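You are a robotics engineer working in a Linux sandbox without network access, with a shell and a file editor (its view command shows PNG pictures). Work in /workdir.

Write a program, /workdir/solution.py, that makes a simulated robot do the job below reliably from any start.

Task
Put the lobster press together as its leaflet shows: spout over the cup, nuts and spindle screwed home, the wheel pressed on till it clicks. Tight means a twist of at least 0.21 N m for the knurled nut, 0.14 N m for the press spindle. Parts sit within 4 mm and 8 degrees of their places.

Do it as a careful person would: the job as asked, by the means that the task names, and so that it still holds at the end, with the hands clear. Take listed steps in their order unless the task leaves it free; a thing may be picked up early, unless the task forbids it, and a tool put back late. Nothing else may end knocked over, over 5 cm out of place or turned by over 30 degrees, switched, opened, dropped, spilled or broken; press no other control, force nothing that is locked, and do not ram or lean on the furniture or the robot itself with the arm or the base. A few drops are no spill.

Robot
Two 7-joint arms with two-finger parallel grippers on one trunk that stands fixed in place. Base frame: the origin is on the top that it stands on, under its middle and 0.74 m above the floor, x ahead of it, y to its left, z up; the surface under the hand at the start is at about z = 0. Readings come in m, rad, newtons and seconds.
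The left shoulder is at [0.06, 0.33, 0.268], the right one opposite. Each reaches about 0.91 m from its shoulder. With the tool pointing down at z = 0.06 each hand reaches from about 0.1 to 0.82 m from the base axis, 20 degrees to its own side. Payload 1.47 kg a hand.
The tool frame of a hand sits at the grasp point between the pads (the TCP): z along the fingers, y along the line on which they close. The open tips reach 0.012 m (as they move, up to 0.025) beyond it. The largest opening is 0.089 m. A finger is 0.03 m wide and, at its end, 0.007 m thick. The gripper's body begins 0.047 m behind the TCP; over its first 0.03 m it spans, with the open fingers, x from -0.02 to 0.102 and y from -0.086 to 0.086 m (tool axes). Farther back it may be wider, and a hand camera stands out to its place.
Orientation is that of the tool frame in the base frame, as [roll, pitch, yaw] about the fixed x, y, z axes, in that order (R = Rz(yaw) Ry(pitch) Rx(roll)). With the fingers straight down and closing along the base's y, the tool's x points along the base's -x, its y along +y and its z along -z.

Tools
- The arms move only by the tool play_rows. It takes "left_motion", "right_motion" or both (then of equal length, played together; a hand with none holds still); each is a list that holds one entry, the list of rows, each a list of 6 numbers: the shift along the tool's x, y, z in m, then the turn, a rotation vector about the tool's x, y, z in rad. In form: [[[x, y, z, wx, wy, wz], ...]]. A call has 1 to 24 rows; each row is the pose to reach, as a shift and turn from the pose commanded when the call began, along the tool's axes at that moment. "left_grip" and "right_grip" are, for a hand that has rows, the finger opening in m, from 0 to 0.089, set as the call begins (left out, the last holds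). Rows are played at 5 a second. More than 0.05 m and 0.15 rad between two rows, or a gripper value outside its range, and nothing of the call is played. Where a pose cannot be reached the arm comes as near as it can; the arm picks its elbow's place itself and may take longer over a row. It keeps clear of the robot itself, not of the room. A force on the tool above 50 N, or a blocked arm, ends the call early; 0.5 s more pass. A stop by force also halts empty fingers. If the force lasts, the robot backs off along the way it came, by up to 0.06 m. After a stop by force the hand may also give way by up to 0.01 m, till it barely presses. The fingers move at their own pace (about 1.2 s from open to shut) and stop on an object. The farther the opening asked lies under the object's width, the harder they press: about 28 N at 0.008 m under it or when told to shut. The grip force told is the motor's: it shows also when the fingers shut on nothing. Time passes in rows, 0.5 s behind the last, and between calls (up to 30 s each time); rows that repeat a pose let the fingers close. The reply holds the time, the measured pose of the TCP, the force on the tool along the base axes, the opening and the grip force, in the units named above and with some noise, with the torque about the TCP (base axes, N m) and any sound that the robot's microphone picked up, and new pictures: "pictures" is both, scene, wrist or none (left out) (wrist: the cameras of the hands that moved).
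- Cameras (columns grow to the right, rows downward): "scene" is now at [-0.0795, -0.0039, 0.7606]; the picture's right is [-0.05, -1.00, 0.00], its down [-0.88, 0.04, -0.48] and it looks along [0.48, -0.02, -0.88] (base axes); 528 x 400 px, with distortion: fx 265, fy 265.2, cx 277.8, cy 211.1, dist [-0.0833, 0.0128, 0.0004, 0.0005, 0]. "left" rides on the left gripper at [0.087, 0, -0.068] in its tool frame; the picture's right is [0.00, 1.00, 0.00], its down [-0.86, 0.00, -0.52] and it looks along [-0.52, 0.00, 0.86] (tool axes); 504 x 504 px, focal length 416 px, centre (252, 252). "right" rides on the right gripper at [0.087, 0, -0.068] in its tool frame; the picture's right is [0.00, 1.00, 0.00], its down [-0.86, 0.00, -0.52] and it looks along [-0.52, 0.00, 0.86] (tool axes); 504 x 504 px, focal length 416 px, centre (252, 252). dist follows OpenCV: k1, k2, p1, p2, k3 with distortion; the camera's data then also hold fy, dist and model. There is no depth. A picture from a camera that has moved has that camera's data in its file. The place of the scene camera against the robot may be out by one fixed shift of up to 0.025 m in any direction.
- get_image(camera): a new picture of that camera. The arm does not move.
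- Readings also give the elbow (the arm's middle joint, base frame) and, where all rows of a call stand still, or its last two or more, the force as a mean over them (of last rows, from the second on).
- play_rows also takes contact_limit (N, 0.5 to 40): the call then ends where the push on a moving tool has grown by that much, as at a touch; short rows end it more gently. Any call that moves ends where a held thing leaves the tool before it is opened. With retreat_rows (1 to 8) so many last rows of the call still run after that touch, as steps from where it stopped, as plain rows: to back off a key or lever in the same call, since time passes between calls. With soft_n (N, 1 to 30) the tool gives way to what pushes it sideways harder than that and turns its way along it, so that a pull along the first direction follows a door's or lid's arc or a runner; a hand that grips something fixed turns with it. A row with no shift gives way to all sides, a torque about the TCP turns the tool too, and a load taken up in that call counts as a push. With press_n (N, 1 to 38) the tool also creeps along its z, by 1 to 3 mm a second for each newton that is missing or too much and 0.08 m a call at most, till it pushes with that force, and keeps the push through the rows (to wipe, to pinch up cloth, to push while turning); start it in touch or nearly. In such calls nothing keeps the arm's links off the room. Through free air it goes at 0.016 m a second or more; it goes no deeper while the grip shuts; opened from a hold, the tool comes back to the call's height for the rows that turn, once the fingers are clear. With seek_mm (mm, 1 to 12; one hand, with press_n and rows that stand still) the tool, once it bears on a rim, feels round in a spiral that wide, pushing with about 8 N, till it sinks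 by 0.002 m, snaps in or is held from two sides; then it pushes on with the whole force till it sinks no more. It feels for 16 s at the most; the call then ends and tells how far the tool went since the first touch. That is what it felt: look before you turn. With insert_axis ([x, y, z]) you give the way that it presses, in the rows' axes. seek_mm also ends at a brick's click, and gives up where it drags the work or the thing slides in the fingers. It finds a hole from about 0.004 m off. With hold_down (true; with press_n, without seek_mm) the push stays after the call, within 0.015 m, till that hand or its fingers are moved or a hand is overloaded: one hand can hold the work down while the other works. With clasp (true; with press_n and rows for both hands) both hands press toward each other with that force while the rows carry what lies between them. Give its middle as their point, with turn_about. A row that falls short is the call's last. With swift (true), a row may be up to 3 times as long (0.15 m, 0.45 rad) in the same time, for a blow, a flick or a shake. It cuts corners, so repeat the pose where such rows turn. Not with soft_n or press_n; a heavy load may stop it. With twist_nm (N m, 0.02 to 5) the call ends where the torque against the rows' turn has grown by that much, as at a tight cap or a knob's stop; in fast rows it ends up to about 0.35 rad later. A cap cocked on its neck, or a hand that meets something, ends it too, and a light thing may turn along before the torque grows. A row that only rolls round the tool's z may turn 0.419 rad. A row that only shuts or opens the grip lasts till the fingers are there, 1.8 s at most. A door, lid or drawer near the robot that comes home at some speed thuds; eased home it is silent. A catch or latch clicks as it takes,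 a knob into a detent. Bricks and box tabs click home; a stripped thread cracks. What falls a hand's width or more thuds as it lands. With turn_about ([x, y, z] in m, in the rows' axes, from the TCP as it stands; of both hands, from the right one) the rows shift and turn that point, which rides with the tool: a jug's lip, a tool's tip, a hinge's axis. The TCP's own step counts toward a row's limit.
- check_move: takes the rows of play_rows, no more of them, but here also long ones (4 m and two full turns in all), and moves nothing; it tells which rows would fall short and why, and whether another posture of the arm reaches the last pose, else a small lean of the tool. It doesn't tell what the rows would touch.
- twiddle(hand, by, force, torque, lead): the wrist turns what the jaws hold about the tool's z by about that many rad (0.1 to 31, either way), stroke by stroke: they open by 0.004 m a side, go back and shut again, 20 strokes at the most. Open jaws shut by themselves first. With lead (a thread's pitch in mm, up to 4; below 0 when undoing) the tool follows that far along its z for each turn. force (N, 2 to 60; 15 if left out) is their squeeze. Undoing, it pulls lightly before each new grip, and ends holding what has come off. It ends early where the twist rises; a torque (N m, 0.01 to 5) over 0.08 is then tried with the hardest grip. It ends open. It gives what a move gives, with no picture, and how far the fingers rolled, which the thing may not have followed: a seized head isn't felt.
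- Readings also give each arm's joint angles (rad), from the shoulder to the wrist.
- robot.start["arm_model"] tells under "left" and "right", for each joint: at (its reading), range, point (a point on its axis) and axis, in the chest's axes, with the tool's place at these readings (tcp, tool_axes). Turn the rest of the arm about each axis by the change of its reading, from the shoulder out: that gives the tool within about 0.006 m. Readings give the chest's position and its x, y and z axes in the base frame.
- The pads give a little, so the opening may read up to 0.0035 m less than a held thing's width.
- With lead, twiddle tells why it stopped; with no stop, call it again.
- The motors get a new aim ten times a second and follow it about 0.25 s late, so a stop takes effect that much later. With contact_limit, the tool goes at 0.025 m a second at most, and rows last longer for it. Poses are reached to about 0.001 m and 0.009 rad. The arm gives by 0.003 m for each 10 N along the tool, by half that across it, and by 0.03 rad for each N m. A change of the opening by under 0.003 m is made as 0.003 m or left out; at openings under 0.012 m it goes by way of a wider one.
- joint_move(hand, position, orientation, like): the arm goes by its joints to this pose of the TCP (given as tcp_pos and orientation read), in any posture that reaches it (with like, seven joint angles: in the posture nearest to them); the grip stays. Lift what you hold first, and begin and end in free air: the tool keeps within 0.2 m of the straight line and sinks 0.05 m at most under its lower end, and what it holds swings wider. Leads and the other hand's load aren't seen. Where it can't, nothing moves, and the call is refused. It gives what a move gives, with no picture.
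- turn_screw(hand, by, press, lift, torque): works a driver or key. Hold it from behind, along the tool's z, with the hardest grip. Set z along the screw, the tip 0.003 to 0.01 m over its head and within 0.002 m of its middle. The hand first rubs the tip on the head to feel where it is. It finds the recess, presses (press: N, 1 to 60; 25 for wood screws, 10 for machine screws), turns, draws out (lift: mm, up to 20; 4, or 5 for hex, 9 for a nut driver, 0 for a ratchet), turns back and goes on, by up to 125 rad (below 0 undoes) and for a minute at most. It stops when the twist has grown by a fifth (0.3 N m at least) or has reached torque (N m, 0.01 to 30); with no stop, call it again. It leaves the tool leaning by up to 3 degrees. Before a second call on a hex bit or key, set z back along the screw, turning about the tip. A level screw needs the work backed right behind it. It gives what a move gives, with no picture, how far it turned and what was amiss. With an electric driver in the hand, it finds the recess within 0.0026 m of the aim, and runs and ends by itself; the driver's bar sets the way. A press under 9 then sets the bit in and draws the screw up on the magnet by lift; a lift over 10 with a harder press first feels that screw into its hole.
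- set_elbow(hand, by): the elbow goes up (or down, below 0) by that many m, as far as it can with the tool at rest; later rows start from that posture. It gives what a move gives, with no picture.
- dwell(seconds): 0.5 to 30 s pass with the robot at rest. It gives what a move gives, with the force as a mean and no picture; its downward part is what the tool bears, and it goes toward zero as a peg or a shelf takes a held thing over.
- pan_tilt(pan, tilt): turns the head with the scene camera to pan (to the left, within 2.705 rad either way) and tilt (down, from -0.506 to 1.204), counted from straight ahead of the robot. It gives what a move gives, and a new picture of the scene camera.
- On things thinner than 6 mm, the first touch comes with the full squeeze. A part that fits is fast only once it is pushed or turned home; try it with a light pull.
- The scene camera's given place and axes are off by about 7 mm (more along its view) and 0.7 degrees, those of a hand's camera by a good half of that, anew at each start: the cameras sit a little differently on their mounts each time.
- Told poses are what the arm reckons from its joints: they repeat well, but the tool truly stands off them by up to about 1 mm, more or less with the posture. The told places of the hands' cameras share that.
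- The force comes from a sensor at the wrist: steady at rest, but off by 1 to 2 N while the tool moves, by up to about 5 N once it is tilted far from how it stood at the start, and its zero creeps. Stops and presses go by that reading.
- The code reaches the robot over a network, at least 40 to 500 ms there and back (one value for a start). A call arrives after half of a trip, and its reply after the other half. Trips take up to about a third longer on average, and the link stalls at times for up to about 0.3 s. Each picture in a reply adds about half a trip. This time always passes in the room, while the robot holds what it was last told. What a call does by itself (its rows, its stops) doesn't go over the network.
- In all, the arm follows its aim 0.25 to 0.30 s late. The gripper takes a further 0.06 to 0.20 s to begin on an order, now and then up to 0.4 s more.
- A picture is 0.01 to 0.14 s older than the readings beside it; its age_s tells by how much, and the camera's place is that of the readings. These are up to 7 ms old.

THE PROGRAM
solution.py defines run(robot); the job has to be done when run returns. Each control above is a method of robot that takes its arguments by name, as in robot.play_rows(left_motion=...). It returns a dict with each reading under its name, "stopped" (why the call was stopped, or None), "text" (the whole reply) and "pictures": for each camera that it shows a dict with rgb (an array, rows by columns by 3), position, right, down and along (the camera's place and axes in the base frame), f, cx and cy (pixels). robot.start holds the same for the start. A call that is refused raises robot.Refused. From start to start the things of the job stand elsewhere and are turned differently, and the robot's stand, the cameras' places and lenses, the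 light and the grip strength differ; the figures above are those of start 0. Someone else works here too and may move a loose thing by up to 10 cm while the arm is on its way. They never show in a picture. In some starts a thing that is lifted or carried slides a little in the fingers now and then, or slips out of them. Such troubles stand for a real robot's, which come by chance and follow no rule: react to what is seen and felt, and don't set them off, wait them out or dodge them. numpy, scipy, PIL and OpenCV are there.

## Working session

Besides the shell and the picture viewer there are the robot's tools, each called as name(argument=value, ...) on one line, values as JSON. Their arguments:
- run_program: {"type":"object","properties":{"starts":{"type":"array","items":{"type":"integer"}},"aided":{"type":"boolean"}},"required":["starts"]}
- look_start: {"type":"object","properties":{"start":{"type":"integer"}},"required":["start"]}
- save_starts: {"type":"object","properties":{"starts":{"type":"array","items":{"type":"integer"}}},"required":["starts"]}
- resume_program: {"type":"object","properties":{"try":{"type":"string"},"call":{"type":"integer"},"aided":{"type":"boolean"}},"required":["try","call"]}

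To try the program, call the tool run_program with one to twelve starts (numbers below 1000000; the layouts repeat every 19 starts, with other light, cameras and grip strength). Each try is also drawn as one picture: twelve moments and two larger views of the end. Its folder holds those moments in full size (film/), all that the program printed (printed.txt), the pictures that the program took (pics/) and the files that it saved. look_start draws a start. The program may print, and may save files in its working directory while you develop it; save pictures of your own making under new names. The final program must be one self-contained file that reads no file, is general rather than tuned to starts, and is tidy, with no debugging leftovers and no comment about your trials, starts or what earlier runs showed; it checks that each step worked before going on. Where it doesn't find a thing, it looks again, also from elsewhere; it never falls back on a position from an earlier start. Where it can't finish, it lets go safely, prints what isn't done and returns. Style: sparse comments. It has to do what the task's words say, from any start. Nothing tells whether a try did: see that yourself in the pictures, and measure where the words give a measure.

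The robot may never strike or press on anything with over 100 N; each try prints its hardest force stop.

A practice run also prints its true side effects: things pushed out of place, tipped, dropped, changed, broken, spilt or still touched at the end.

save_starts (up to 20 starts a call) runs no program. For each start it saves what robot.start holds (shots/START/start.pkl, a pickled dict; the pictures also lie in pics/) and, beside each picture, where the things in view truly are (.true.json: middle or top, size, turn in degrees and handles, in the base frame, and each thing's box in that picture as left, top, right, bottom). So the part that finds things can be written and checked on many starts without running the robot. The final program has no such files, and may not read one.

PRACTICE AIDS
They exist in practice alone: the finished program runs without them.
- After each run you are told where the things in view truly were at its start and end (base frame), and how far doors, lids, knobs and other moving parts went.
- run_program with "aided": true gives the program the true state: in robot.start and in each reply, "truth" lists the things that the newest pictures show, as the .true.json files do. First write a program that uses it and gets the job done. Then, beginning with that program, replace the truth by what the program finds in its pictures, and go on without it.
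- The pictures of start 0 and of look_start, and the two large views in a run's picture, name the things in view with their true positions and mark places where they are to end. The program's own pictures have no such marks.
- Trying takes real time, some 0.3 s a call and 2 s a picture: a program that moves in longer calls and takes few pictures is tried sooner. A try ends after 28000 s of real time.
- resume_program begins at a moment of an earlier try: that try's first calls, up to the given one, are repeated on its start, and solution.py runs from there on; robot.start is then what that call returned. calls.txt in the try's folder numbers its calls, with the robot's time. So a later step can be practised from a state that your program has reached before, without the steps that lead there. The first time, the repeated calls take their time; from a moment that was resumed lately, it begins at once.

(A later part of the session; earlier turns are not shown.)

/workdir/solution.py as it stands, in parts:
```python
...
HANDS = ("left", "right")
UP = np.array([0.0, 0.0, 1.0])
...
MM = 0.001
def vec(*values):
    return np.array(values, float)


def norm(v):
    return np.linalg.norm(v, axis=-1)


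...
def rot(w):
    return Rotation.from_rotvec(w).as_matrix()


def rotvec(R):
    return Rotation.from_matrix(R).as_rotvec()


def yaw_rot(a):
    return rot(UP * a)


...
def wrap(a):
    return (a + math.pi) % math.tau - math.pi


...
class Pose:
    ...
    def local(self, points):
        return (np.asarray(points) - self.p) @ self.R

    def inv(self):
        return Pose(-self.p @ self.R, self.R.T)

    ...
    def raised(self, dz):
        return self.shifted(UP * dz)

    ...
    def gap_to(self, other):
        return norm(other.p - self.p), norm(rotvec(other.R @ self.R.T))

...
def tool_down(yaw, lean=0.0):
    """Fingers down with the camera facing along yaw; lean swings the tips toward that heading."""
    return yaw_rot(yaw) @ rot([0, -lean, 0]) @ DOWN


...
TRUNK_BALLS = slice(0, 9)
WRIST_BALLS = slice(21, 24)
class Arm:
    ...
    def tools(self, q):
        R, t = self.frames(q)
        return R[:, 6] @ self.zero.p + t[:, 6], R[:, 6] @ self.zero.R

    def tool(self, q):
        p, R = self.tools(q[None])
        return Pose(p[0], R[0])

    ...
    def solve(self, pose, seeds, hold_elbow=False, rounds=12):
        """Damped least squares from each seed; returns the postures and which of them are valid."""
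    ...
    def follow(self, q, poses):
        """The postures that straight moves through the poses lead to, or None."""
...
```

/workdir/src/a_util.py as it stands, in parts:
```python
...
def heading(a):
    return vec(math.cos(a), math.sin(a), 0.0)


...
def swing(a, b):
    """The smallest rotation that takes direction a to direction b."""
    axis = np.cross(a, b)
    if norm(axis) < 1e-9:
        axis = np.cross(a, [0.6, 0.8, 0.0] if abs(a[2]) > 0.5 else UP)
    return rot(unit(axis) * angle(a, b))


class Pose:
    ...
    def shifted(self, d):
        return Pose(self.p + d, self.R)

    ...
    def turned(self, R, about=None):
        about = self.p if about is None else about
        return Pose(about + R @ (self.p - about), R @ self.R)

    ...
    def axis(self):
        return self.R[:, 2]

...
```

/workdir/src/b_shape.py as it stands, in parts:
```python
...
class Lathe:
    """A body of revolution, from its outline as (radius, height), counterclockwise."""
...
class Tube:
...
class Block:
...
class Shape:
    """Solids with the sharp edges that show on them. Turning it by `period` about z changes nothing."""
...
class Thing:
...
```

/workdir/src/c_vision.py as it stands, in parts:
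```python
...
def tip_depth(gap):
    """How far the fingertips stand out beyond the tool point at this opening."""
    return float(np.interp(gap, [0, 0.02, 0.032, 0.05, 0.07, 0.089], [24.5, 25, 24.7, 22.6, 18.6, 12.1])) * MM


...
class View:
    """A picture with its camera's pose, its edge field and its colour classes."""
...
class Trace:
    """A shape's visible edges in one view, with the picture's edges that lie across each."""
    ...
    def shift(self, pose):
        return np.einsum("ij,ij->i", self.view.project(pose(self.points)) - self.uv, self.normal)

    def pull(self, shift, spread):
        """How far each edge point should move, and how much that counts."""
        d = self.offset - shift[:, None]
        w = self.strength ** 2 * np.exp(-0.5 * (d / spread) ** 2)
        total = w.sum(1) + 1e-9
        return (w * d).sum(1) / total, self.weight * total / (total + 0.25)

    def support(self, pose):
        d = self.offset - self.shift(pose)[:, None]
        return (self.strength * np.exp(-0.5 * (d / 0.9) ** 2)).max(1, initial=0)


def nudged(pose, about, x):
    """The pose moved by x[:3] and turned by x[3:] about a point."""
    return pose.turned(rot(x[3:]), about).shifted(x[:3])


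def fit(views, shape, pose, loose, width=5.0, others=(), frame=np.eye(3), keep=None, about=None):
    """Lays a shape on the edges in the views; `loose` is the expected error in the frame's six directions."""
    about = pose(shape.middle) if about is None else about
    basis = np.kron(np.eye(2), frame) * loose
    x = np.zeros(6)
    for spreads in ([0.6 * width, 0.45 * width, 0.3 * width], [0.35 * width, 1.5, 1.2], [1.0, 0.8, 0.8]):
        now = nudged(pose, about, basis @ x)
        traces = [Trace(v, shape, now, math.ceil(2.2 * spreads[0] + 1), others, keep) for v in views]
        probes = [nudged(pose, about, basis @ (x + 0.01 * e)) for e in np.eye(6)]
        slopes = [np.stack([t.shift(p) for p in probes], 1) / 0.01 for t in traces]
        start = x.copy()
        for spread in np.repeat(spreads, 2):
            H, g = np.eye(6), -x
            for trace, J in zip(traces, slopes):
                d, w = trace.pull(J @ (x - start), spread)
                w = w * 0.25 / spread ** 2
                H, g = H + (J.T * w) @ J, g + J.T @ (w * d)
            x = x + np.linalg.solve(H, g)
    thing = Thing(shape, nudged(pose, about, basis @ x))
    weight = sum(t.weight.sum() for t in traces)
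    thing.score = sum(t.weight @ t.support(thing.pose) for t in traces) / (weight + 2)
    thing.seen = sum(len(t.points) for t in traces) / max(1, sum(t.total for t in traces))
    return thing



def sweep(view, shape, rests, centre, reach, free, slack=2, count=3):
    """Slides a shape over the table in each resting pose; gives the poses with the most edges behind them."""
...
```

View /workdir/tmp/a.png

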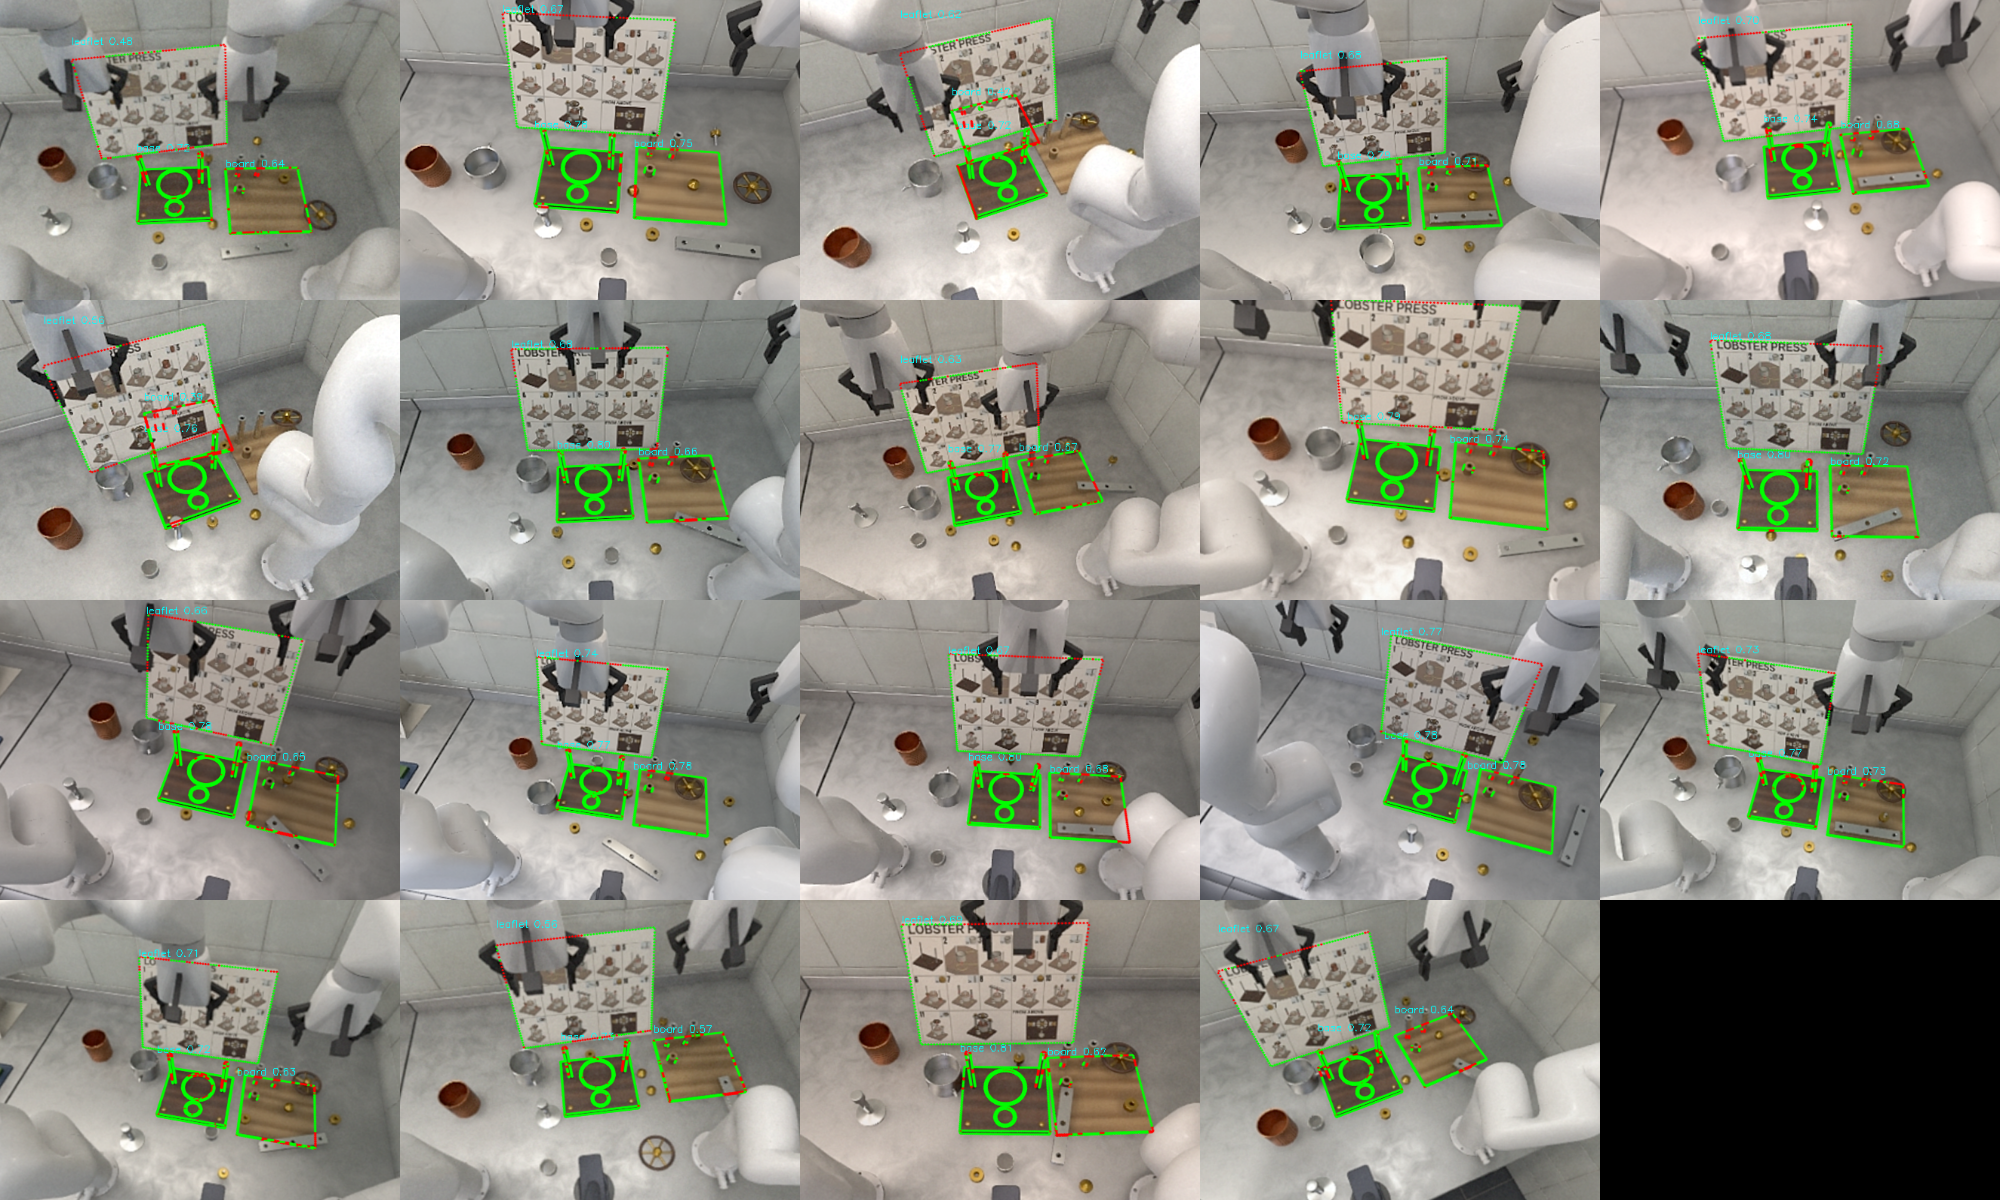

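```bash
cd /workdir && cat > src/e_world.py <<'E'


# ---------------------------------------------------------------- what is where

CAMERA = vec(0.087, 0, -0.068)
MAST = Thing(Shape("mast", [Lathe([(0, 0), (57, 0), (57, 100), (0, 100)]), Block((-100, -26, 75), (86, 26, 125)),
                            Tube([(0, 0, 110), (-100, 0, 560), (-100, 0, 760)], 40)], [], math.tau, 8), Pose())
# The room as seen from the press, which is fixed to the bench: side wall, back wall, end of the bench.
SIDE_WALL, BACK_WALL, BENCH_END = -0.595, 0.36, 0.62


class Balls:
    def __init__(self, centres, radii):
        self.centres, self.radii = centres, radii

    def __add__(self, other):
        return Balls(np.concatenate([self.centres, other.centres], -2), np.r_[self.radii, other.radii])

    def at(self, *poses):
        return Balls(np.array([pose(self.centres) for pose in poses]), self.radii)

    def distance(self, points):
        nearest = 9.0
        for centre, radius in zip(self.centres.reshape(-1, 3), self.radii):
            nearest = np.minimum(nearest, norm(points - centre) - radius)
        return nearest

    def hides(self, points, eye):
        way, offsets = points - eye, self.centres.reshape(-1, 3) - eye
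        s = np.clip(way @ offsets.T / (norm(way) ** 2)[:, None], 0, 1)
        return (norm(s[..., None] * way[:, None] - offsets) < self.radii).any(1)


def gripper_balls(gap, fingers=True):
    half, tip = gap / 2 / MM, tip_depth(gap) / MM
    out, back = (np.interp(gap, [0, 0.032, 0.089], v) for v in ([54, 68, 88], [-40, -47, -68]))
    side = [(0, out - 10, back - 3, 14), (0, (out + 30) / 2, (back - 93) / 2, 14), (5, 11, -69, 23), (5, 32, -69, 23),
            (3, 22, -100, 35), (0, 17, -130, 40), (-44, 9, -96, 19), (-44, 9, -112, 19), (0, 12, -172, 44)]
    side += [(x, half + 12, tip - 48, 12) for x in (-5, 5)] + [(0, (half + out) / 2, (tip + back - 51) / 2, 13)]
    if fingers:
        side += [(x, half + 3.25, tip - z, 3.3) for x in (-12.7, -6.3, 0, 6.3, 12.7) for z in (3.3, 9, 16, 24, 33)]
        side += [(x, half + 7.5, tip - z, 6) for x in (-3, 3) for z in (17, 28, 39)]
    side = np.array(side)
    balls = np.vstack([side, side * [1, -1, 1, 1], [(94, 0, -83, 24), (68, 0, -101, 11), (52, 0, -112, 11)]]) * MM
    return Balls(balls[:, :3], balls[:, 3])


class World:
    def __init__(self):
        self.base = self.board = self.leaflet = None
        self.loose, self.placed = [], []

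    def things(self, but=None):
        known = [MAST, self.base, self.board, self.leaflet, *self.placed, *self.loose]
        return [t for t in known if t is not None and t is not but]

    def missing(self, shape):
        return KIT[shape] - sum(t.shape is shape for t in self.loose + self.placed)

    def walls(self, points):
        x, y, z = np.moveaxis(self.base.pose.local(points), -1, 0)
        beyond = np.maximum(np.maximum(BENCH_END - y, z - 0.3), 0.14 - points[..., 0])
        return np.minimum(np.minimum(y - SIDE_WALL, BACK_WALL - x), beyond)

    def clearance(self, balls, but=None, also=()):
        """How far each set of balls stays from everything except the table top, up to 4 cm."""
        points, radii = balls.centres, np.broadcast_to(balls.radii, balls.centres.shape[:-1])
        room = np.minimum(self.walls(points) - 0.012 - radii, 0.04)
        for thing in self.things(but):
            near = norm(points - thing.middle) < thing.shape.size + radii + 0.04
            if near.any():
                spare = 0.006 if thing.shape is LEAFLET else 0.0
                room[near] = np.minimum(room[near], thing.distance(points[near]) - radii[near] - spare)
        for other in also:
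            room = np.minimum(room, other.distance(points) - radii - 0.02)
        return room.min(-1)
E
cat > src/f_hand.py <<'E'


# ---------------------------------------------------------------- moving a hand

WIDE = 0.089
CRUISE = 0.125


class Setback(Exception):
    """A step didn't work out and may be tried afresh."""


def glide(a, b, turn=None, pivot=None, step=0.036):
    """Rows from pose a to pose b, easing in and out; with a pivot the way bends round it."""
    quat = Rotation.from_matrix(b.R @ a.R.T).as_quat()
    twist = wrap(2 * math.atan2(quat[2], quat[3]))
    tilt = rotvec(yaw_rot(-twist) @ b.R @ a.R.T)
    turn = twist + math.tau * (turn or 0)
    bend = 0.0 if pivot is None else wrap(math.atan2(*(b.p - pivot)[1::-1]) - math.atan2(*(a.p - pivot)[1::-1]))
    pivot = a.p if pivot is None else pivot
    first, last = a.p - pivot, yaw_rot(-bend) @ (b.p - pivot)
    length = norm(last - first) + abs(bend) * max(norm(first[:2]), norm(last[:2]))
    count = math.ceil(max(length / step, (abs(turn) + norm(tilt)) / 0.135) + 1e-6)
    pace = np.r_[0.35, 0.7, np.ones(count - 2), 0.65, 0.3] if count > 1 else np.array([0.65, 0.35])
    return [Pose(pivot + yaw_rot(s * bend) @ (first + s * (last - first)), yaw_rot(s * turn) @ rot(s * tilt) @ a.R)
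            for s in np.cumsum(pace) / pace.sum()]


class Hand:
    def __init__(self, name, link, world):
        self.name, self.link, self.world = name, link, world
        self.arm = Arm(link.state["arm_model"][name], np.array(link.state["chest position"]))
        self.mount, self.held, self.other, self.parked = Pose(), None, None, False

    def reading(self, key):
        return np.array(self.link.state[f"{self.name}_{key}"], float)

    @property
    def pose(self):
        return Pose(self.reading("tcp_pos"), Rotation.from_euler("xyz", self.reading("orientation")).as_matrix())

    @property
    def q(self):
        return self.reading("joint angles")

    @property
    def gap(self):
        return float(self.reading("finger_gap"))

    def body(self, q=None):
        q = self.q if q is None else q
        links = Balls(self.arm.balls(q[None]), self.arm.radii)
        return links + gripper_balls(WIDE, fingers=False).at(self.arm.tool(q))

    def outline(self, gap=None):
        balls = gripper_balls(self.gap if gap is None else gap)
        if self.held is None:
            return balls
        skin = self.held.pose(self.held.shape.skin[::max(1, len(self.held.shape.skin) // 150)])
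        return balls + Balls(skin, np.zeros(len(skin)))

    def play(self, poses, grip=None, **options):
        """Plays the poses as rows; gives the reason if the robot stopped early."""
        for i in range(0, len(poses), 24):
            back = self.pose.inv()
            rows = [[float(x) for x in (*d.p, *rotvec(d.R))] for d in (back @ pose for pose in poses[i:i + 24])]
            motion = {f"{self.name}_motion": [rows]}
            if grip is not None:
                motion[f"{self.name}_grip"] = float(min(grip, WIDE))
            self.parked = False
            stopped = self.link.call("play_rows", **motion, **options).get("stopped")
            if stopped:
                return stopped
        return None

    def move(self, goal, step=0.03, **options):
        return self.play(glide(self.pose, goal, step=step), **options)

    def grip(self, gap):
        self.play([self.pose], grip=gap)

    def look(self):
        picture = self.link.call("get_image", camera=self.name)["pictures"][self.name]
        view = View(picture, self.mount, self.pose, self.gap)
        view.robot = self.other.body() + Balls(self.arm.balls(self.q[None])[:, TRUNK_BALLS], self.arm.radii[TRUNK_BALLS])
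        return view

    def elbow_room(self, postures, other=None):
        """The least clearance of the arm's links in each posture, from the room and from the robot itself."""
        centres, radii = self.arm.balls(postures), self.arm.radii
        moving = slice(TRUNK_BALLS.stop, None)
        room = self.world.clearance(Balls(centres[:, moving], radii[moving]), also=[other or self.other.body()])
        room = np.minimum(room, (centres[:, moving, 2] - radii[moving]).min(1) - 0.02)
        room = np.minimum(room, (self.world.walls(centres[:, 4:9] + UP) - radii[4:9]).min(1) + 0.005)
        p, R = self.arm.tools(postures)
        hand = gripper_balls(0.06, fingers=False)
        near = np.concatenate([centres[:, WRIST_BALLS], hand.centres @ R.transpose(0, 2, 1) + p[:, None]], 1)
        apart = norm(near[:, :, None] - centres[:, None, :13]) - radii[:13] - np.r_[radii[WRIST_BALLS], hand.radii][:, None]
        return np.minimum(room, apart.min((1, 2)) - 0.01)

    def posture_for(self, pose, other=None):
        """A roomy, relaxed posture that reaches the pose, with its cost."""
        postures = self.arm.postures(pose)
        if not len(postures):
            return None, math.inf
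        room, slack = self.elbow_room(postures, other), self.arm.slack(postures)
        cost = 0.3 * np.abs(postures[:, 2]) + 40 * (0.04 - room) + 3 * np.maximum(0.45 - slack, 0)
        cost[(room < 0.005) | (slack < 0.08)] = math.inf
        return postures[cost.argmin()], cost.min()

    def ways(self, start, goal):
        """Candidate ways to the goal as (rise, crossing, descent), the shortest first."""
        top = max(start.p[2], goal.p[2])
        for height in (None, top, top + 0.06, top + 0.13, top + 0.22):
            a, b = (x if height is None else x.raised(height - x.p[2]) for x in (start, goal))
            rise, descent = (glide(x, y) if norm(x.p - y.p) > 0.002 else [] for x, y in ((start, a), (b, goal)))
            for pivot in (None, self.arm.foot):
                for crossing in sorted((glide(a, b, turn, pivot) for turn in (0, -1, 1)), key=len)[:2]:
                    yield rise, crossing, descent

    def route(self, q, goal, onward=(), gap=None):
        """Rows that take the hand from posture q to the goal, clear of everything, such that it can go onward."""
        start, outline, other = self.pose, self.outline(gap), self.other.body()
        onward = [p for a, b in zip([goal, *onward], onward) for p in glide(a, b)]
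        ends = outline.at(start, goal)
        end_room = self.world.clearance(ends, also=[other]).min()
        floor = min(CRUISE, ends.centres[..., 2].min() - 0.005) if norm((goal.p - start.p)[:2]) < 0.08 else CRUISE
        first = self.elbow_room(q[None])[0]
        for rise, crossing, descent in self.ways(start, goal):
            rows = rise + crossing + descent
            balls = outline.at(*rows)
            across = slice(len(rise), len(rise) + len(crossing))
            if balls.centres[across, :, 2].min() < floor:
                continue
            room = self.world.clearance(balls, also=[other])
            if room[across].min() < np.clip(end_room - 0.002, 0.008, 0.022) or room.min() < min(end_room - 0.002, 0.003):
                continue
            postures = self.arm.follow(q, rows + onward)
            if postures is not None and self.elbow_room(postures).min() >= min(first - 0.002, 0.004):
                return rows
        return None

    def regroup(self, goal, onward, gap):
        """Swings the elbow, with the hand in place, to a posture from which there is a route."""
        pose, q, outline = self.pose, self.q, self.outline()
        for posture in sorted(self.arm.postures(pose), key=lambda p: abs(p[2]) + 0.3 * abs(p[2] - q[2])):
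            between = np.linspace(q, posture, 12)
            hands = outline.at(*(self.arm.tool(p) for p in between))
            if (np.abs(posture - q).max() > 2.2 or self.elbow_room(between).min() < min(0.008, self.elbow_room(q[None])[0])
                    or self.world.clearance(hands).min() < 0.02 or hands.centres[..., 2].min() < 0.08
                    or self.route(posture, goal, onward, gap) is None):
                continue
            if self.link.attempt("joint_move", hand=self.name, position=pose.p.tolist(), like=posture.tolist(),
                                 orientation=self.reading("orientation").tolist()):
                return self.route(self.q, goal, onward, gap)
        return None

    def travel(self, goal, onward=(), grip=None, detour=True):
        gap = None if grip is None else max(grip, self.gap)
        rows = self.route(self.q, goal, onward, gap) or self.regroup(goal, onward, gap)
        if rows is None and detour:
            self.park()
            return self.travel(goal, onward, grip, detour=False)
        if rows is None:
            raise Setback("no clear way for the arm")
        stopped = self.play(rows, grip=grip)
        if stopped or self.pose.gap_to(goal)[0] > 0.01:
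            raise Setback(stopped or "the arm fell short")

    def parking(self):
        """Poses out of the other arm's way."""
        x, y = self.world.base.pose.p[:2]
        side = self.arm.side
        for out in (0.42, 0.36, 0.3):
            aside = max(y + SIDE_WALL + 0.17, side * max(side * y + out, out))
            ahead = math.sqrt(max(0.42 ** 2 - (aside - self.arm.foot[1]) ** 2, 0.2 ** 2))
            for yaw in (1.6, -1.6, 2.4, -2.4):
                yield Pose((self.arm.foot[0] + ahead, aside, 0.41), tool_down(side * yaw))

    def park(self):
        if self.parked:
            return
        for pose in sorted(self.parking(), key=lambda p: self.pose.gap_to(p)[1] - 40 * self.arm.side * p.p[1]):
            try:
                self.travel(pose, detour=False)
                self.parked = True
                return
            except Setback:
                continue


class Link:
    """The robot's controls, with the newest of every reading."""

    def __init__(self, robot):
        self.robot, self.state = robot, dict(robot.start)

    def call(self, control, **arguments):
        reply = getattr(self.robot, control)(**arguments)
        self.state.update(reply)
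        return reply

    def attempt(self, control, **arguments):
        try:
            return self.call(control, **arguments)
        except self.robot.Refused:
            return None
E
cat > src/g_eyes.py <<'E'


# ---------------------------------------------------------------- finding things

ON_TABLE = vec(0.004, 0.004, 0.0007, 0.002, 0.002, 0.04)


def calibrate(views, base, mount):
    """Fits the camera's mount and the base's pose together to views from several sides."""
    loose = vec(0.005, 0.005, 0.007, 0.01, 0.01, 0.01, 0.02, 0.02, 0.0005, 1e-5, 1e-5, 0.03)
    x = np.zeros(12)

    def posed(x):
        d = x * loose
        camera = mount @ Pose(d[:3], rot(d[3:6]))
        for view in views:
            view.pose = view.told @ camera
        return camera, nudged(base, base.p, d[6:])

    for spread in (7, 5, 4, 3, 2, 1.5, 1.2, 1, 0.8, 0.8):
        pose = posed(x)[1]
        traces = [Trace(v, BASE, pose, math.ceil(2.2 * spread + 1), v.cover) for v in views]
        slopes = [[t.shift(probe) / 0.01 for t in traces] for probe in (posed(x + 0.01 * e)[1] for e in np.eye(12))]
        x = settle(traces, [np.stack(s, 1) for s in zip(*slopes)], x, [spread] * 3)
    camera, pose = posed(x)
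    scores = [t.weight @ t.support(pose) / (t.weight.sum() + 2) for t in traces]
    return camera, Thing(BASE, pose, min(scores))


def vantage(target, distance, yaw, lean=0.0):
    """The tool pose that puts the target in the open part of the hand camera's picture."""
    R = tool_down(yaw, lean)
    return Pose(target - R @ (CAMERA + distance * vec(-0.39, 0, 0.92)), R)


class Eyes:
    def __init__(self, link, world, hands):
        self.link, self.world, self.hands = link, world, hands

    def overview(self, picture):
        view = View(picture)
        view.robot = self.hands[0].body() + self.hands[1].body()
        return view

    def find_press(self):
        """Finds the base and the leaflet with the head camera."""
        picture = self.link.state["pictures"]["scene"]
        for pan, tilt in ((0, 1.05), (-0.4, 1.0), (0.4, 1.0), (0, 0.8), (None, None)):
            view = self.overview(picture)
            rests = [Pose(R=yaw_rot(a)) for a in np.arange(-0.36, 0.37, 0.06)]
            hunch = sweep(view, BASE, rests, vec(0.4, 0, 0), 0.45, view.free)[0]
            if hunch.score > 0.38:
                base = fit([view], BASE, hunch.pose, vec(0.01, 0.01, 0.015, 0.005, 0.005, 0.05), 3, [view.robot])
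                rests = [Pose(UP * base.pose.p[2], yaw_rot(base.pose.yaw + a)) for a in np.arange(-0.3, 0.31, 0.03)]
                hunches = sweep(view, LEAFLET, rests, base.pose((0.15, 0, 0)), 0.2, view.free, count=4)
                leaflet = max((fit([view], LEAFLET, h.pose, vec(0.01, 0.01, 0.002, 0.002, 0.002, 0.03), 3, [view.robot])
                               for h in hunches), key=lambda t: t.score)
                if leaflet.score > 0.4:
                    for thing in (base, leaflet):
                        thing.pose = Pose(thing.pose.p * [1, 1, 0], yaw_rot(thing.pose.yaw))
                    self.world.base, self.world.leaflet = base, leaflet
                    return
            if pan is not None:
                picture = self.link.call("pan_tilt", pan=pan, tilt=tilt)["pictures"]["scene"]
        raise Setback("the press is not in sight")

    def visit(self, hand, poses):
        """Takes a picture from the first of the poses that the hand can get to."""
        hand.other.park()
        for detour in (False, True):
            for pose in poses:
                if self.world.clearance(hand.outline().at(pose))[0] < 0.03 or hand.posture_for(pose)[1] > 2.5:
                    continue
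                try:
                    hand.travel(pose, grip=WIDE, detour=detour)
                    return hand.look()
                except Setback:
                    continue
        return None

    def calibrate(self, hand):
        world, views, yaws = self.world, [], []
        target = world.base.pose((-0.025, 0, 0.03))
        for turn in range(4):
            if len(views) == 3:
                break
            now = hand.pose.yaw + math.pi
            free = [a for a in np.arange(0, math.tau, 0.26) if all(abs(wrap(a - b)) > 1.4 for b in yaws)]
            free.sort(key=lambda a: abs(wrap(a - now)))
            view = self.visit(hand, [vantage(target, d, a) for a in free for d in (0.4, 0.46)])
            if view is not None:
                view.cover = [view.robot, world.leaflet]
                views.append(view)
                yaws.append(view.tool.yaw + math.pi)
        if len(views) < 2:
            raise Setback("the press can't be looked at")
        rests = [Pose(R=yaw_rot(world.base.pose.yaw + a)) for a in (-0.04, -0.02, 0, 0.02, 0.04)]
        found = [sweep(v, BASE, rests, world.base.pose.p, 0.07, v.free, slack=4)[0].pose for v in views]
        hand.mount, base = calibrate(views, Pose(np.mean([f.p for f in found], 0), world.base.pose.R), Pose())
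        if base.score < 0.4:
            raise Setback("the press doesn't look as expected")
        world.leaflet.pose = base.pose @ world.base.pose.inv() @ world.leaflet.pose
        world.base = base
        return views
E
python - <<'E'
s=open('/workdir/src/c_vision.py').read()
old=s[s.index("        start = x.copy()\n"):s.index("    thing = Thing(shape, nudged(pose, about, basis @ x))")]
s=s.replace(old,"        x = settle(traces, slopes, x, np.repeat(spreads, 2))\n")
s=s.replace('''def fit(views''','''def settle(traces, slopes, start, spreads):
    """Robust least squares for unknowns with a unit prior, given how each trace shifts with them."""
    x = start.copy()
    for spread in spreads:
        H, g = np.eye(len(x)), -x
        for trace, J in zip(traces, slopes):
            d, w = trace.pull(J @ (x - start), spread)
            w = w * 0.25 / spread ** 2
            H, g = H + (J.T * w) @ J, g + J.T @ (w * d)
        x = x + np.linalg.solve(H, g)
    return x


def fit(views''')
s=s.replace("thing.score = sum(t.weight @ t.support(thing.pose) for t in traces) / (weight + 2)","thing.score = float(sum(t.weight @ t.support(thing.pose) for t in traces) / (weight + 2))")
open('/workdir/src/c_vision.py','w').write(s)
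E
cat > dev/hooks.py <<'E'


# ---- dev hooks
import pickle, time
_T0=time.process_time()
def log(*a): print(*[np.round(x,4).tolist() if isinstance(x,np.ndarray) else (round(float(x),4) if isinstance(x,(float,np.floating)) else x) for x in a])
_look=Hand.look; _n=[0]
def _look2(self,*a,**k):
    v=_look(self,*a,**k); st=self.link.state; _n[0]+=1; v.n=_n[0]
    pickle.dump(dict(st['pictures'][self.name],truth=st.get('truth'),hand=self.name,mount=(self.mount.p,self.mount.R),
        held=self.held and (self.held.shape.name,self.held.pose.p,self.held.pose.R),
        state={k:v for k,v in st.items() if k not in('pictures','truth')}),open(f'v{_n[0]:03d}.pkl','wb'))
    return v
Hand.look=_look2
_call=Link.call; _c=[0]
def _call2(self,control,**k):
    _c[0]+=1
    try: r=_call(self,control,**k)
    except self.robot.Refused as e:
        log('  REFUSED',_c[0],control,str(e)[:150]); raise
    if control not in('play_rows','get_image') or r.get('stopped'): log('  call',_c[0],control,'t',self.state['clock'],str(r.get('stopped'))[:160])
    return r
Link.call=_call2
E
cat > dev/p_survey.py <<'E'

def run(robot):
    link=Link(robot); world=World(); hands=[Hand(n,link,world) for n in HANDS]
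    hands[0].other,hands[1].other=hands[1],hands[0]
    eyes=Eyes(link,world,hands); eyes.find_press()
    log('scene base',world.base.pose.p)
    for hand in hands:
        try:
            vs=eyes.calibrate(hand)
        except Setback as e:
            log('SETBACK',e); continue
        log(hand.name,len(vs),'mount',hand.mount.p,rotvec(hand.mount.R),'base',world.base.pose.p,world.base.pose.yaw,world.base.score,'t',link.state['clock'],time.process_time()-_T0)
        b=world.base.pose.p; s=hand.arm.side
        T=[(0.13,0.05*s,0),(b[0]+0.1,b[1]+s*0.33,0),(max(b[0]-0.12,0.25),b[1]+s*0.33,0)]
        for t in T:
            now=hand.pose.yaw+math.pi
            ys=sorted(np.arange(0,math.tau,0.39),key=lambda a:abs(wrap(a-now)))
            v=eyes.visit(hand,[vantage(vec(*t),d,a,l) for d,l in ((0.42,0),(0.42,-0.2),(0.48,0.2)) for a in ys])
            log(' view',vec(*t),v and v.n,hand.q.round(2),link.state['clock'],round(time.process_time()-_T0,1))
E
cat > dev/build.sh <<'E'
#!/bin/bash
# usage: build.sh [extra files]
cd /workdir; cat src/*.py "$@" > solution.py; python -c "import ast;ast.parse(open('solution.py').read())"; wc -l solution.py
E
chmod +x dev/build.sh; dev/build.sh dev/hooks.py dev/p_survey.py
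```

```text
1135 solution.py
```

run_program(starts=[0,1], aided=true)

```text
start 0: the program ran to its end; ended at 58 s after 27 calls; force stops 0; side effects: none; picture: runs/008_start0/film.png
truly, at the start (base frame, m): juice pot middle [0.39, 0.245, 0.033], turned -28.0 degrees; strainer basket middle [0.463, 0.413, 0.041], turned -158.0 degrees; press ram middle [0.278, 0.39, 0.049], turned -132.0 degrees; sauce cup middle [0.149, 0.093, 0.016], turned 6.0 degrees; column foot middle [0.392, -0.283, 0.017], turned -138.0 degrees; fluted column middle [0.415, -0.142, 0.058], turned -91.0 degrees; column foot middle [0.219, 0.099, 0.009], turned 83.0 degrees; fluted column middle [0.413, -0.202, 0.058], turned -91.0 degrees; press bridge middle [0.173, -0.17, 0.009], turned -85.0 degrees; knurled nut middle [0.253, -0.055, 0.013], turned 127.0 degrees; knurled nut middle [0.55, -0.223, 0.013], turned 85.0 degrees; press spindle middle [0.468, -0.053, 0.029], turned -169.0 degrees; hand wheel middle [0.268, -0.368, 0.015], turned -25.0 degrees; lobster press leaflet middle [0.619, 0.095, 0.133], turned -87.0 degrees; parts board middle [0.333, -0.22, 0.019], turned -91.0 degrees
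truly, at the end (base frame, m): juice pot middle [0.39, 0.245, 0.033], turned -28.0 degrees; strainer basket middle [0.463, 0.413, 0.041], turned -158.0 degrees; press ram middle [0.278, 0.39, 0.049], turned -132.0 degrees; sauce cup middle [0.149, 0.093, 0.016], turned 6.0 degrees; column foot middle [0.392, -0.283, 0.017], turned -138.0 degrees; fluted column middle [0.415, -0.142, 0.058], turned -91.0 degrees; column foot middle [0.219, 0.099, 0.009], turned 83.0 degrees; fluted column middle [0.413, -0.202, 0.058], turned -91.0 degrees; press bridge middle [0.173, -0.17, 0.009], turned -85.0 degrees; knurled nut middle [0.253, -0.055, 0.013], turned 127.0 degrees; knurled nut middle [0.55, -0.223, 0.013], turned 85.0 degrees; press spindle middle [0.468, -0.053, 0.029], turned -169.0 degrees; hand wheel middle [0.268, -0.368, 0.015], turned -25.0 degrees; parts board middle [0.333, -0.22, 0.019], turned -91.0 degrees
scene base [0.3718, 0.0553, 0.0]
left 3 mount [-0.0004, -0.0032, -0.0008] [-0.0044, -0.0018, -0.0016] base [0.3872, 0.0543, 0.0] 0.0054 0.7387 t 21.0 2.2973
 view [0.13, 0.05, 0.0] 4 [1.21, -0.56, -0.09, 2.29, -0.05, 1.41, 1.12] 24.5 2.4
 view [0.4872, 0.3843, 0.0] 5 [0.97, 0.22, -1.2, 1.67, 0.21, 1.4, -0.28] 29.1 2.5
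 view [0.2672, 0.3843, 0.0] 6 [0.76, -0.87, -0.61, 2.33, -0.45, 1.59, 0.32] 32.1 2.5
right 3 mount [0.0008, -0.0057, 0.0026] [-0.004, -0.0039, -0.0] base [0.3871, 0.0553, 0.0] 0.0013 0.7347 t 46.6 3.3416
 view [0.13, -0.05, 0.0] 10 [0.54, -0.52, 0.65, 2.16, 0.31, 1.42, -0.46] 50.5 3.4
 view [0.4871, -0.2747, 0.0] 11 [0.24, -0.09, 0.06, 1.88, 0.0, 1.35, -1.25] 54.6 3.5
 view [0.2671, -0.2747, 0.0] 12 [0.34, -0.82, 0.15, 2.44, 0.1, 1.52, -1.1] 57.7 3.6

start 1: the program ran to its end; ended at 59 s after 28 calls; force stops 0; side effects: none; picture: runs/008_start1/film.png
truly, at the start (base frame, m): juice pot middle [0.37, 0.354, 0.033], turned 92.0 degrees; strainer basket middle [0.345, 0.499, 0.041], turned 14.0 degrees; press ram middle [0.221, 0.169, 0.049], turned -122.0 degrees; sauce cup middle [0.144, 0.012, 0.016], turned 171.0 degrees; column foot middle [0.225, 0.074, 0.009], turned -71.0 degrees; fluted column middle [0.446, -0.078, 0.058], turned -90.0 degrees; column foot middle [0.212, -0.089, 0.009], turned 171.0 degrees; fluted column middle [0.446, -0.138, 0.058], turned -90.0 degrees; press bridge middle [0.19, -0.243, 0.009], turned -93.0 degrees; knurled nut middle [0.357, -0.193, 0.021], turned -101.0 degrees; knurled nut middle [0.328, -0.036, 0.018], turned 100.0 degrees; press spindle middle [0.529, -0.265, 0.013], turned -147.0 degrees; hand wheel middle [0.367, -0.348, 0.014], turned -155.0 degrees; lobster press leaflet middle [0.62, 0.104, 0.133], turned -90.0 degrees; parts board middle [0.366, -0.158, 0.019], turned -90.0 degrees
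truly, at the end (base frame, m): juice pot middle [0.37, 0.354, 0.033], turned 92.0 degrees; strainer basket middle [0.345, 0.499, 0.041], turned 14.0 degrees; press ram middle [0.221, 0.169, 0.049], turned -122.0 degrees; sauce cup middle [0.144, 0.012, 0.016], turned 171.0 degrees; column foot middle [0.225, 0.074, 0.009], turned -71.0 degrees; fluted column middle [0.446, -0.078, 0.058], turned -90.0 degrees; column foot middle [0.212, -0.089, 0.009], turned 171.0 degrees; fluted column middle [0.446, -0.138, 0.058], turned -90.0 degrees; press bridge middle [0.19, -0.243, 0.009], turned -93.0 degrees; knurled nut middle [0.357, -0.193, 0.021], turned -101.0 degrees; knurled nut middle [0.328, -0.036, 0.018], turned 100.0 degrees; press spindle middle [0.529, -0.265, 0.013], turned -147.0 degrees; hand wheel middle [0.367, -0.348, 0.014], turned -155.0 degrees; parts board middle [0.366, -0.158, 0.019], turned -90.0 degrees
scene base [0.3891, 0.1051, 0.0]
left 3 mount [-0.0026, -0.0047, -0.0012] [-0.0078, 0.003, 0.0057] base [0.3867, 0.1038, 0.0] -0.0029 0.7363 t 14.2 2.2775
 view [0.13, 0.05, 0.0] 4 [0.43, -0.65, 0.48, 2.28, 0.28, 1.46, 0.76] 17.4 2.4
 view [0.4867, 0.4338, 0.0] 5 [0.04, 0.13, -0.26, 1.63, 0.03, 1.39, -0.24] 21.8 2.4
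 view [0.2667, 0.4338, 0.0] 6 [-0.03, -0.64, -0.23, 2.33, -0.14, 1.43, -0.22] 24.5 2.5
right 3 mount [-0.0032, -0.0047, 0.0039] [-0.0122, -0.0028, -0.0026] base [0.3867, 0.1042, -0.0] 0.0004 0.7319 t 38.5 3.3073
  call 21 joint_move t 43.3 None
  call 22 joint_move t 46.9 None
 view [0.13, -0.05, 0.0] 10 [0.38, -0.77, 0.46, 2.35, 0.31, 1.51, 1.11] 52.5 8.6
 view [0.4867, -0.2258, 0.0] 11 [0.06, 0.08, 0.09, 1.69, -0.01, 1.37, 0.56] 56.2 8.7
 view [0.2667, -0.2258, 0.0] 12 [0.11, -0.67, 0.11, 2.36, 0.07, 1.44, 0.6] 58.9 8.8
```

```bash
cd /workdir && cat > src/h_grasp.py <<'E'


# ---------------------------------------------------------------- choosing a grasp

# Cost, point between the pads, width there and how far the tips reach past that point (mm).
HOLDS = {
    CUP: [(0, (0, 0, 20), 42, 10), (0.6, (0, 0, 26), 42, 5)],
    POT: [(0, (0, y, 50), 6, 14) for y in (-43.3, 43.3)],
    BASKET: [(0, (0, 0, 74), 82, 7)] + [(0.8, (0, y, 74), 6, 7) for y in (-38.3, 38.3)],
    RAM: [(0, (0, 0, 89), 27.8, 11)],
    FOOT: [(0, (0, 0, 10), 31.8, 6), (0.7, (0, 0, 14), 31.8, 3.5)],
    COLUMN: [(0, (0, 0, 88), 22, 10)],
    BRIDGE: [(abs(x) / 30, (x, 0, 10), 30, 6.5) for x in (0, -22, 22, -45, 45)],
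    NUT: [(0, (0, 0, 10), 29, 6.5), (0.7, (0, 0, 13), 29, 3)],
    SPINDLE: [(0, (0, 0, 35.5), 27.6, 4.5)],
    WHEEL: [(0, (0, 0, 17), 24, 4.5)],
}
SPINS = np.arange(36) * math.tau / 36


class Grasp:
    """A tool pose in the part's frame; spinning it about the part's axis by any of `spins` is as good."""

    def __init__(self, cost, tool, width, lean, spins):
        self.cost, self.tool, self.width, self.lean, self.spins = cost, tool, width, lean, spins

    def on(self, pose, spin):
        return pose @ Pose(R=yaw_rot(spin)) @ self.tool


def grasps(shape, leans):
    spins = {POT: [0.0], BRIDGE: [0.0, math.pi]}.get(shape, SPINS)
    found = []
    for cost, point, width, past in HOLDS[shape]:
        for lean in leans:
            R = tool_down(0, lean)
            spot = vec(9 * MM * np.sign(lean), 0, tip_depth(width * MM) - past * MM)
            tool = Pose(vec(*point) * MM - R @ spot, R)
            for turn in SPINS[::2] if shape is POT else [0.0]:
                price = cost + (0.8 + 1.2 * abs(lean) if lean else 0)
                found.append(Grasp(price, Pose(R=yaw_rot(turn)) @ tool, width * MM, lean, spins))
    return sorted(found, key=lambda g: g.cost)


class Plan:
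    def __init__(self, cost, hand, part, grasp, take, leave):
        self.cost, self.hand, self.part, self.grasp = cost, hand, part, grasp
        (self.spin, self.opening), (self.end_spin, self.release) = take, leave

    @property
    def tool(self):
        return self.grasp.on(self.part.pose, self.spin)


def backed(tool, distance):
    """The tool drawn back: along its fingers for the first bit, then upward."""
    first = min(distance, 0.03)
    return tool.shifted(-first * tool.axis + (distance - first) * UP)


class Planner:
    def __init__(self, world, hands):
        self.world, self.hands = world, hands

    def stances(self, part, pose, grasp, but):
        """(cost, tool pose, spin, opening) for each way in which the gripper fits round the part there."""
        spins = [s for s in grasp.spins if grasp.on(pose, s).axis[2] < -0.35]
        if not spins:
            return []
        tools, itself, found = [grasp.on(pose, s) for s in spins], Thing(part.shape, pose), {}
        for play, price in ((0.007, 0.0), (0.0032, 0.5)):
            opening = min(grasp.width + 2 * play + (0.004 if grasp.width < 0.01 else 0), WIDE)
            balls = gripper_balls(opening)
            sink = tip_depth(grasp.width) - tip_depth(opening)
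            stages = [balls.at(*(backed(t, d) for t in tools)) for d in (-sink, 0.015, 0.03, 0.06, 0.1)]
            room = np.min([self.world.clearance(s, but=but) for s in stages], 0)
            own = (itself.distance(stages[0].centres) - balls.radii).min(1)
            table = (stages[0].centres[..., 2] - balls.radii).min(1)
            for i in np.flatnonzero((room > 0.0008) & (own > 0.0008) & (table > 0.0012)):
                cost = price + 0.9 * max(0, 1 - room[i] / 0.003) + 0.5 * max(0, 1 - room[i] / 0.015)
                if i not in found or cost < found[i][0]:
                    found[i] = cost, tools[i], spins[i], opening
        return list(found.values())

    def easiest(self, hand, stances, wish, other):
        """The cheapest stance that the arm can take, both at the part and above it."""
        best = math.inf, None
        for cost, tool, spin, opening in sorted(((c + wish(t), t, *rest) for c, t, *rest in stances), key=lambda s: s[0]):
            if cost >= best[0] - 0.15:
                break
            if not 0.13 < norm((tool.p - 0.25 * tool.axis - hand.arm.foot)[:2]) < 0.8:
                continue
            q, strain = hand.posture_for(tool, other)
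            if cost + strain < best[0]:
                above = hand.arm.follow(q, [backed(tool, d) for d in (0.03, 0.08, 0.14)])
                if above is not None and hand.elbow_room(above, other).min() > 0.005:
                    best = cost + strain, (spin, opening)
        return best

    def plan(self, part, goal, leans, hands=None, limit=math.inf):
        """The best way to take the part and leave it at the goal, or None."""
        best = None
        bodies = {h: h.other.parked_body() for h in hands or self.hands}
        for grasp in grasps(part.shape, leans):
            if grasp.cost > limit:
                break
            takes = self.stances(part, part.pose, grasp, part)
            leaves = takes and self.stances(part, goal, grasp, part)
            for hand in bodies if leaves else ():
                reach = norm((part.pose.p - hand.arm.foot)[:2])
                cost = grasp.cost + 0.15 * hand.parked + 2.5 * max(0.0, reach - 0.45)
                if cost + min(t[0] for t in takes) + min(t[0] for t in leaves) > limit:
                    continue
                extra, take = self.easiest(hand, takes, lambda t: 0.06 * hand.pose.gap_to(t)[1], bodies[hand])
                if cost + extra > limit or take is None:
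                    continue
                first = grasp.on(part.pose, take[0])
                more, leave = self.easiest(hand, leaves, lambda t: 0.06 * first.gap_to(t)[1], bodies[hand])
                if cost + extra + more < limit:
                    limit = cost + extra + more
                    best = Plan(limit, hand, part, grasp, take, leave)
        return best
E
python - <<'E'
s=open('/workdir/src/f_hand.py').read()
s=s.replace('''    def park(self):
''','''    def parked_body(self):
        q = None if self.parked else self.posture_for(next(self.parking()), MAST)[0]
        return self.body(q)

    def park(self):
''')
open('/workdir/src/f_hand.py','w').write(s)
E
cat > dev/p_phys.py <<'E'

TN={'juice pot':POT,'strainer basket':BASKET,'press ram':RAM,'sauce cup':CUP,'column foot':FOOT,'fluted column':COLUMN,'press bridge':BRIDGE,'knurled nut':NUT,'press spindle':SPINDLE,'hand wheel':WHEEL,'parts board':BOARD}
def from_truth(t):
    sh=TN[t['name']]; yaw=math.radians(t['yaw'])+(-math.pi/2 if sh is POT else math.pi/2 if sh is BOARD else 0)
    p=vec(*t['centre'][:2],t['foot_top_z'][0])
    if sh is POT: p-=0.015*heading(yaw)
    return Thing(sh,Pose(p,yaw_rot(yaw)))
STEPS=[(CUP,(-82,0,20),0,5),(POT,(0,0,20),math.pi,5),(BASKET,(0,0,23),0,63),(RAM,(0,0,26),0,79),
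 (FOOT,(0,80,20),0,148),(FOOT,(0,-80,20),0,148),(COLUMN,(0,80,38),0,130),(COLUMN,(0,-80,38),0,130),(BRIDGE,(0,0,138),math.pi/2,30),
 (NUT,(0,80,156),0,12),(NUT,(0,-80,156),0,12),(SPINDLE,(0,0,127.5),0,28.5),(WHEEL,(0,0,170),0,15.5)]
def st(hand,tag):
    s=hand.link.state; t=s.get('text','')
    log('   ',tag,'#',_c[0],'t',s['clock'],'z',hand.pose.p[2],'F',hand.reading('contact_force'),'T',hand.reading('torque'),'gap',hand.gap,[l for l in t.split('\n') if 'sound' in l.lower() or 'click' in l or 'thud' in l])
def aligned(hand,goal):
    now=hand.pose@hand.held.pose; R=swing(now.axis,goal.axis); sh=hand.held.shape
    if sh in(POT,BRIDGE):
        d=Pose(R=goal.R@(R@now.R).T).yaw; R=yaw_rot((d+sh.period/2)%sh.period-sh.period/2)@R
    return Pose(goal.p,R@now.R)@hand.held.pose.inv()
def step(world,hands,eyes,planner,k):
    shape,at,yaw,lead=STEPS[k]; lead*=MM
    goal=world.base.pose@Pose(vec(*at)*MM,yaw_rot(yaw))
    stop=goal.raised(0.083 if shape is FOOT else 0)
    t0=time.process_time()
    plans=[planner.plan(p,stop,[0] if shape in(NUT,SPINDLE) else [0,.35,-.35,-.6,.6]) for p in world.loose if p.shape is shape]
    plan=min((p for p in plans if p),key=lambda p:p.cost); hand,part=plan.hand,plan.part
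    log('==',shape.name,hand.name,'cost',plan.cost,'lean',plan.grasp.lean,'open',plan.opening,plan.release,'cpu',time.process_time()-t0)
    hand.other.park()
    hand.travel(backed(plan.tool,0.11),[backed(plan.tool,0.03),plan.tool],grip=plan.opening)
    L=ON_TABLE.copy()
    if shape is WHEEL: L[2:5]=0.003,0.08,0.08
    v1=hand.look(); f=fit([v1],shape,part.pose,L,7); log('   fit1',(f.pose.p-part.pose.p)*1000,f.score); part.pose=f.pose
    hand.move(backed(plan.tool,0.04))
    v2=hand.look(); f=fit([v1,v2],shape,part.pose,L,4); log('   fit2',(f.pose.p-part.pose.p)*1000,f.score,f.pose.axis); part.pose=f.pose
    hand.move(backed(plan.tool,0.015))
    r=hand.move(plan.tool,contact_limit=5); log('   miss',(hand.pose.p-plan.tool.p)*1000)
    hand.grip(0.0); st(hand,'gripped')
    held=hand.pose.inv()@part.pose; want=(Pose(R=yaw_rot(plan.spin))@plan.grasp.tool).inv()
    log('   yoff',(held.p[1]-want.p[1])*1000); held.p[1]=want.p[1]
    hand.held=Thing(shape,held); world.loose.remove(part)
    hand.move(hand.pose.raised(0.04),step=0.012); st(hand,'lifted')
    end=plan.grasp.on(stop,plan.end_spin); top=lead-(stop.p[2]-goal.p[2])
    hand.travel(end.raised(top+0.035),[end])
    v=hand.look(); now=hand.pose@hand.held.pose
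    f=fit([v],shape,now,vec(.002,.002,.001,.02,.03,.02),8,frame=hand.pose.R,about=hand.pose((0,0,.015)))
    d=hand.pose.inv()@f.pose; log('   inhand',(d.p-held.p)*1000,rotvec(d.R@held.R.T),f.score,f.seen,'view',v.n)
    hand.held.pose=d
    b=fit([v],BASE,world.base.pose,vec(.001,.001,.001,1e-5,1e-5,.002),3,[f,v.robot,*world.placed]); log('   base',(b.pose.p-world.base.pose.p)*1000,b.score,b.seen)
    goal=b.pose@Pose(vec(*at)*MM,yaw_rot(yaw)); stop=goal.raised(0.083 if shape is FOOT else 0)
    end=aligned(hand,stop)
    hand.move(end.raised(top+0.018)); hand.move(end.raised(top+0.007)); log('   above',(hand.pose.p-end.raised(top+0.007).p)*1000,rotvec(hand.pose.R@end.R.T)); st(hand,'above')
    hand.look()
    hand.move(end.raised(0 if shape is FOOT else -0.004),step=0.005 if top<0.04 else 0.008,contact_limit=6); st(hand,'down'); log('   seat',(hand.pose.p-end.p)*1000)
    if shape in(NUT,SPINDLE,WHEEL): return hand,end
    hand.grip(plan.release); st(hand,'open'); hand.held=None
    hand.move(hand.pose.raised(0.075)); st(hand,'up')
    v=hand.look(); f=fit([v],shape,goal,vec(.002,.002,.002,.01,.01,.03),4,[world.base,*world.placed]); log('   placed',(f.pose.p-goal.p)*1000,f.score,f.seen)
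    world.placed.append(Thing(shape,goal))
def setup(robot):
    link=Link(robot); world=World(); hands=[Hand(n,link,world) for n in HANDS]
    hands[0].other,hands[1].other=hands[1],hands[0]
    return link,world,hands,Eyes(link,world,hands),Planner(world,hands)
def run(robot):
    link,world,hands,eyes,planner=setup(robot); eyes.find_press()
    T=[from_truth(t) for t in robot.start['truth'] if t['name'] in TN]
    world.board=[t for t in T if t.shape is BOARD][0]; world.loose=[t for t in T if t.shape is not BOARD]
    for hand in hands[::-1]: eyes.calibrate(hand); log(hand.name,hand.mount.p,rotvec(hand.mount.R),world.base.pose.p,world.base.pose.yaw)
    for k in range(10):
        r=step(world,hands,eyes,planner,k)
    hand,end=r
    for i in range(3):
        p=hand.pose; s=1
        hand.play([p.turned(yaw_rot(-0.2*(j+1))) for j in range(4)],press_n=5); st(hand,'turn'); log((hand.pose.p-end.p)*1000,hand.q[6])
    log(link.state['text'])
    for i in range(2):
        r=link.call('twiddle',hand=hand.name,by=6.0,lead=1.5); log(r['text'][:400]); st(hand,'twiddle'); log((hand.pose.p-end.p)*1000,hand.q[6])
    hand.look()
E
dev/build.sh dev/hooks.py dev/p_phys.py
```

```text
1318 solution.py
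```

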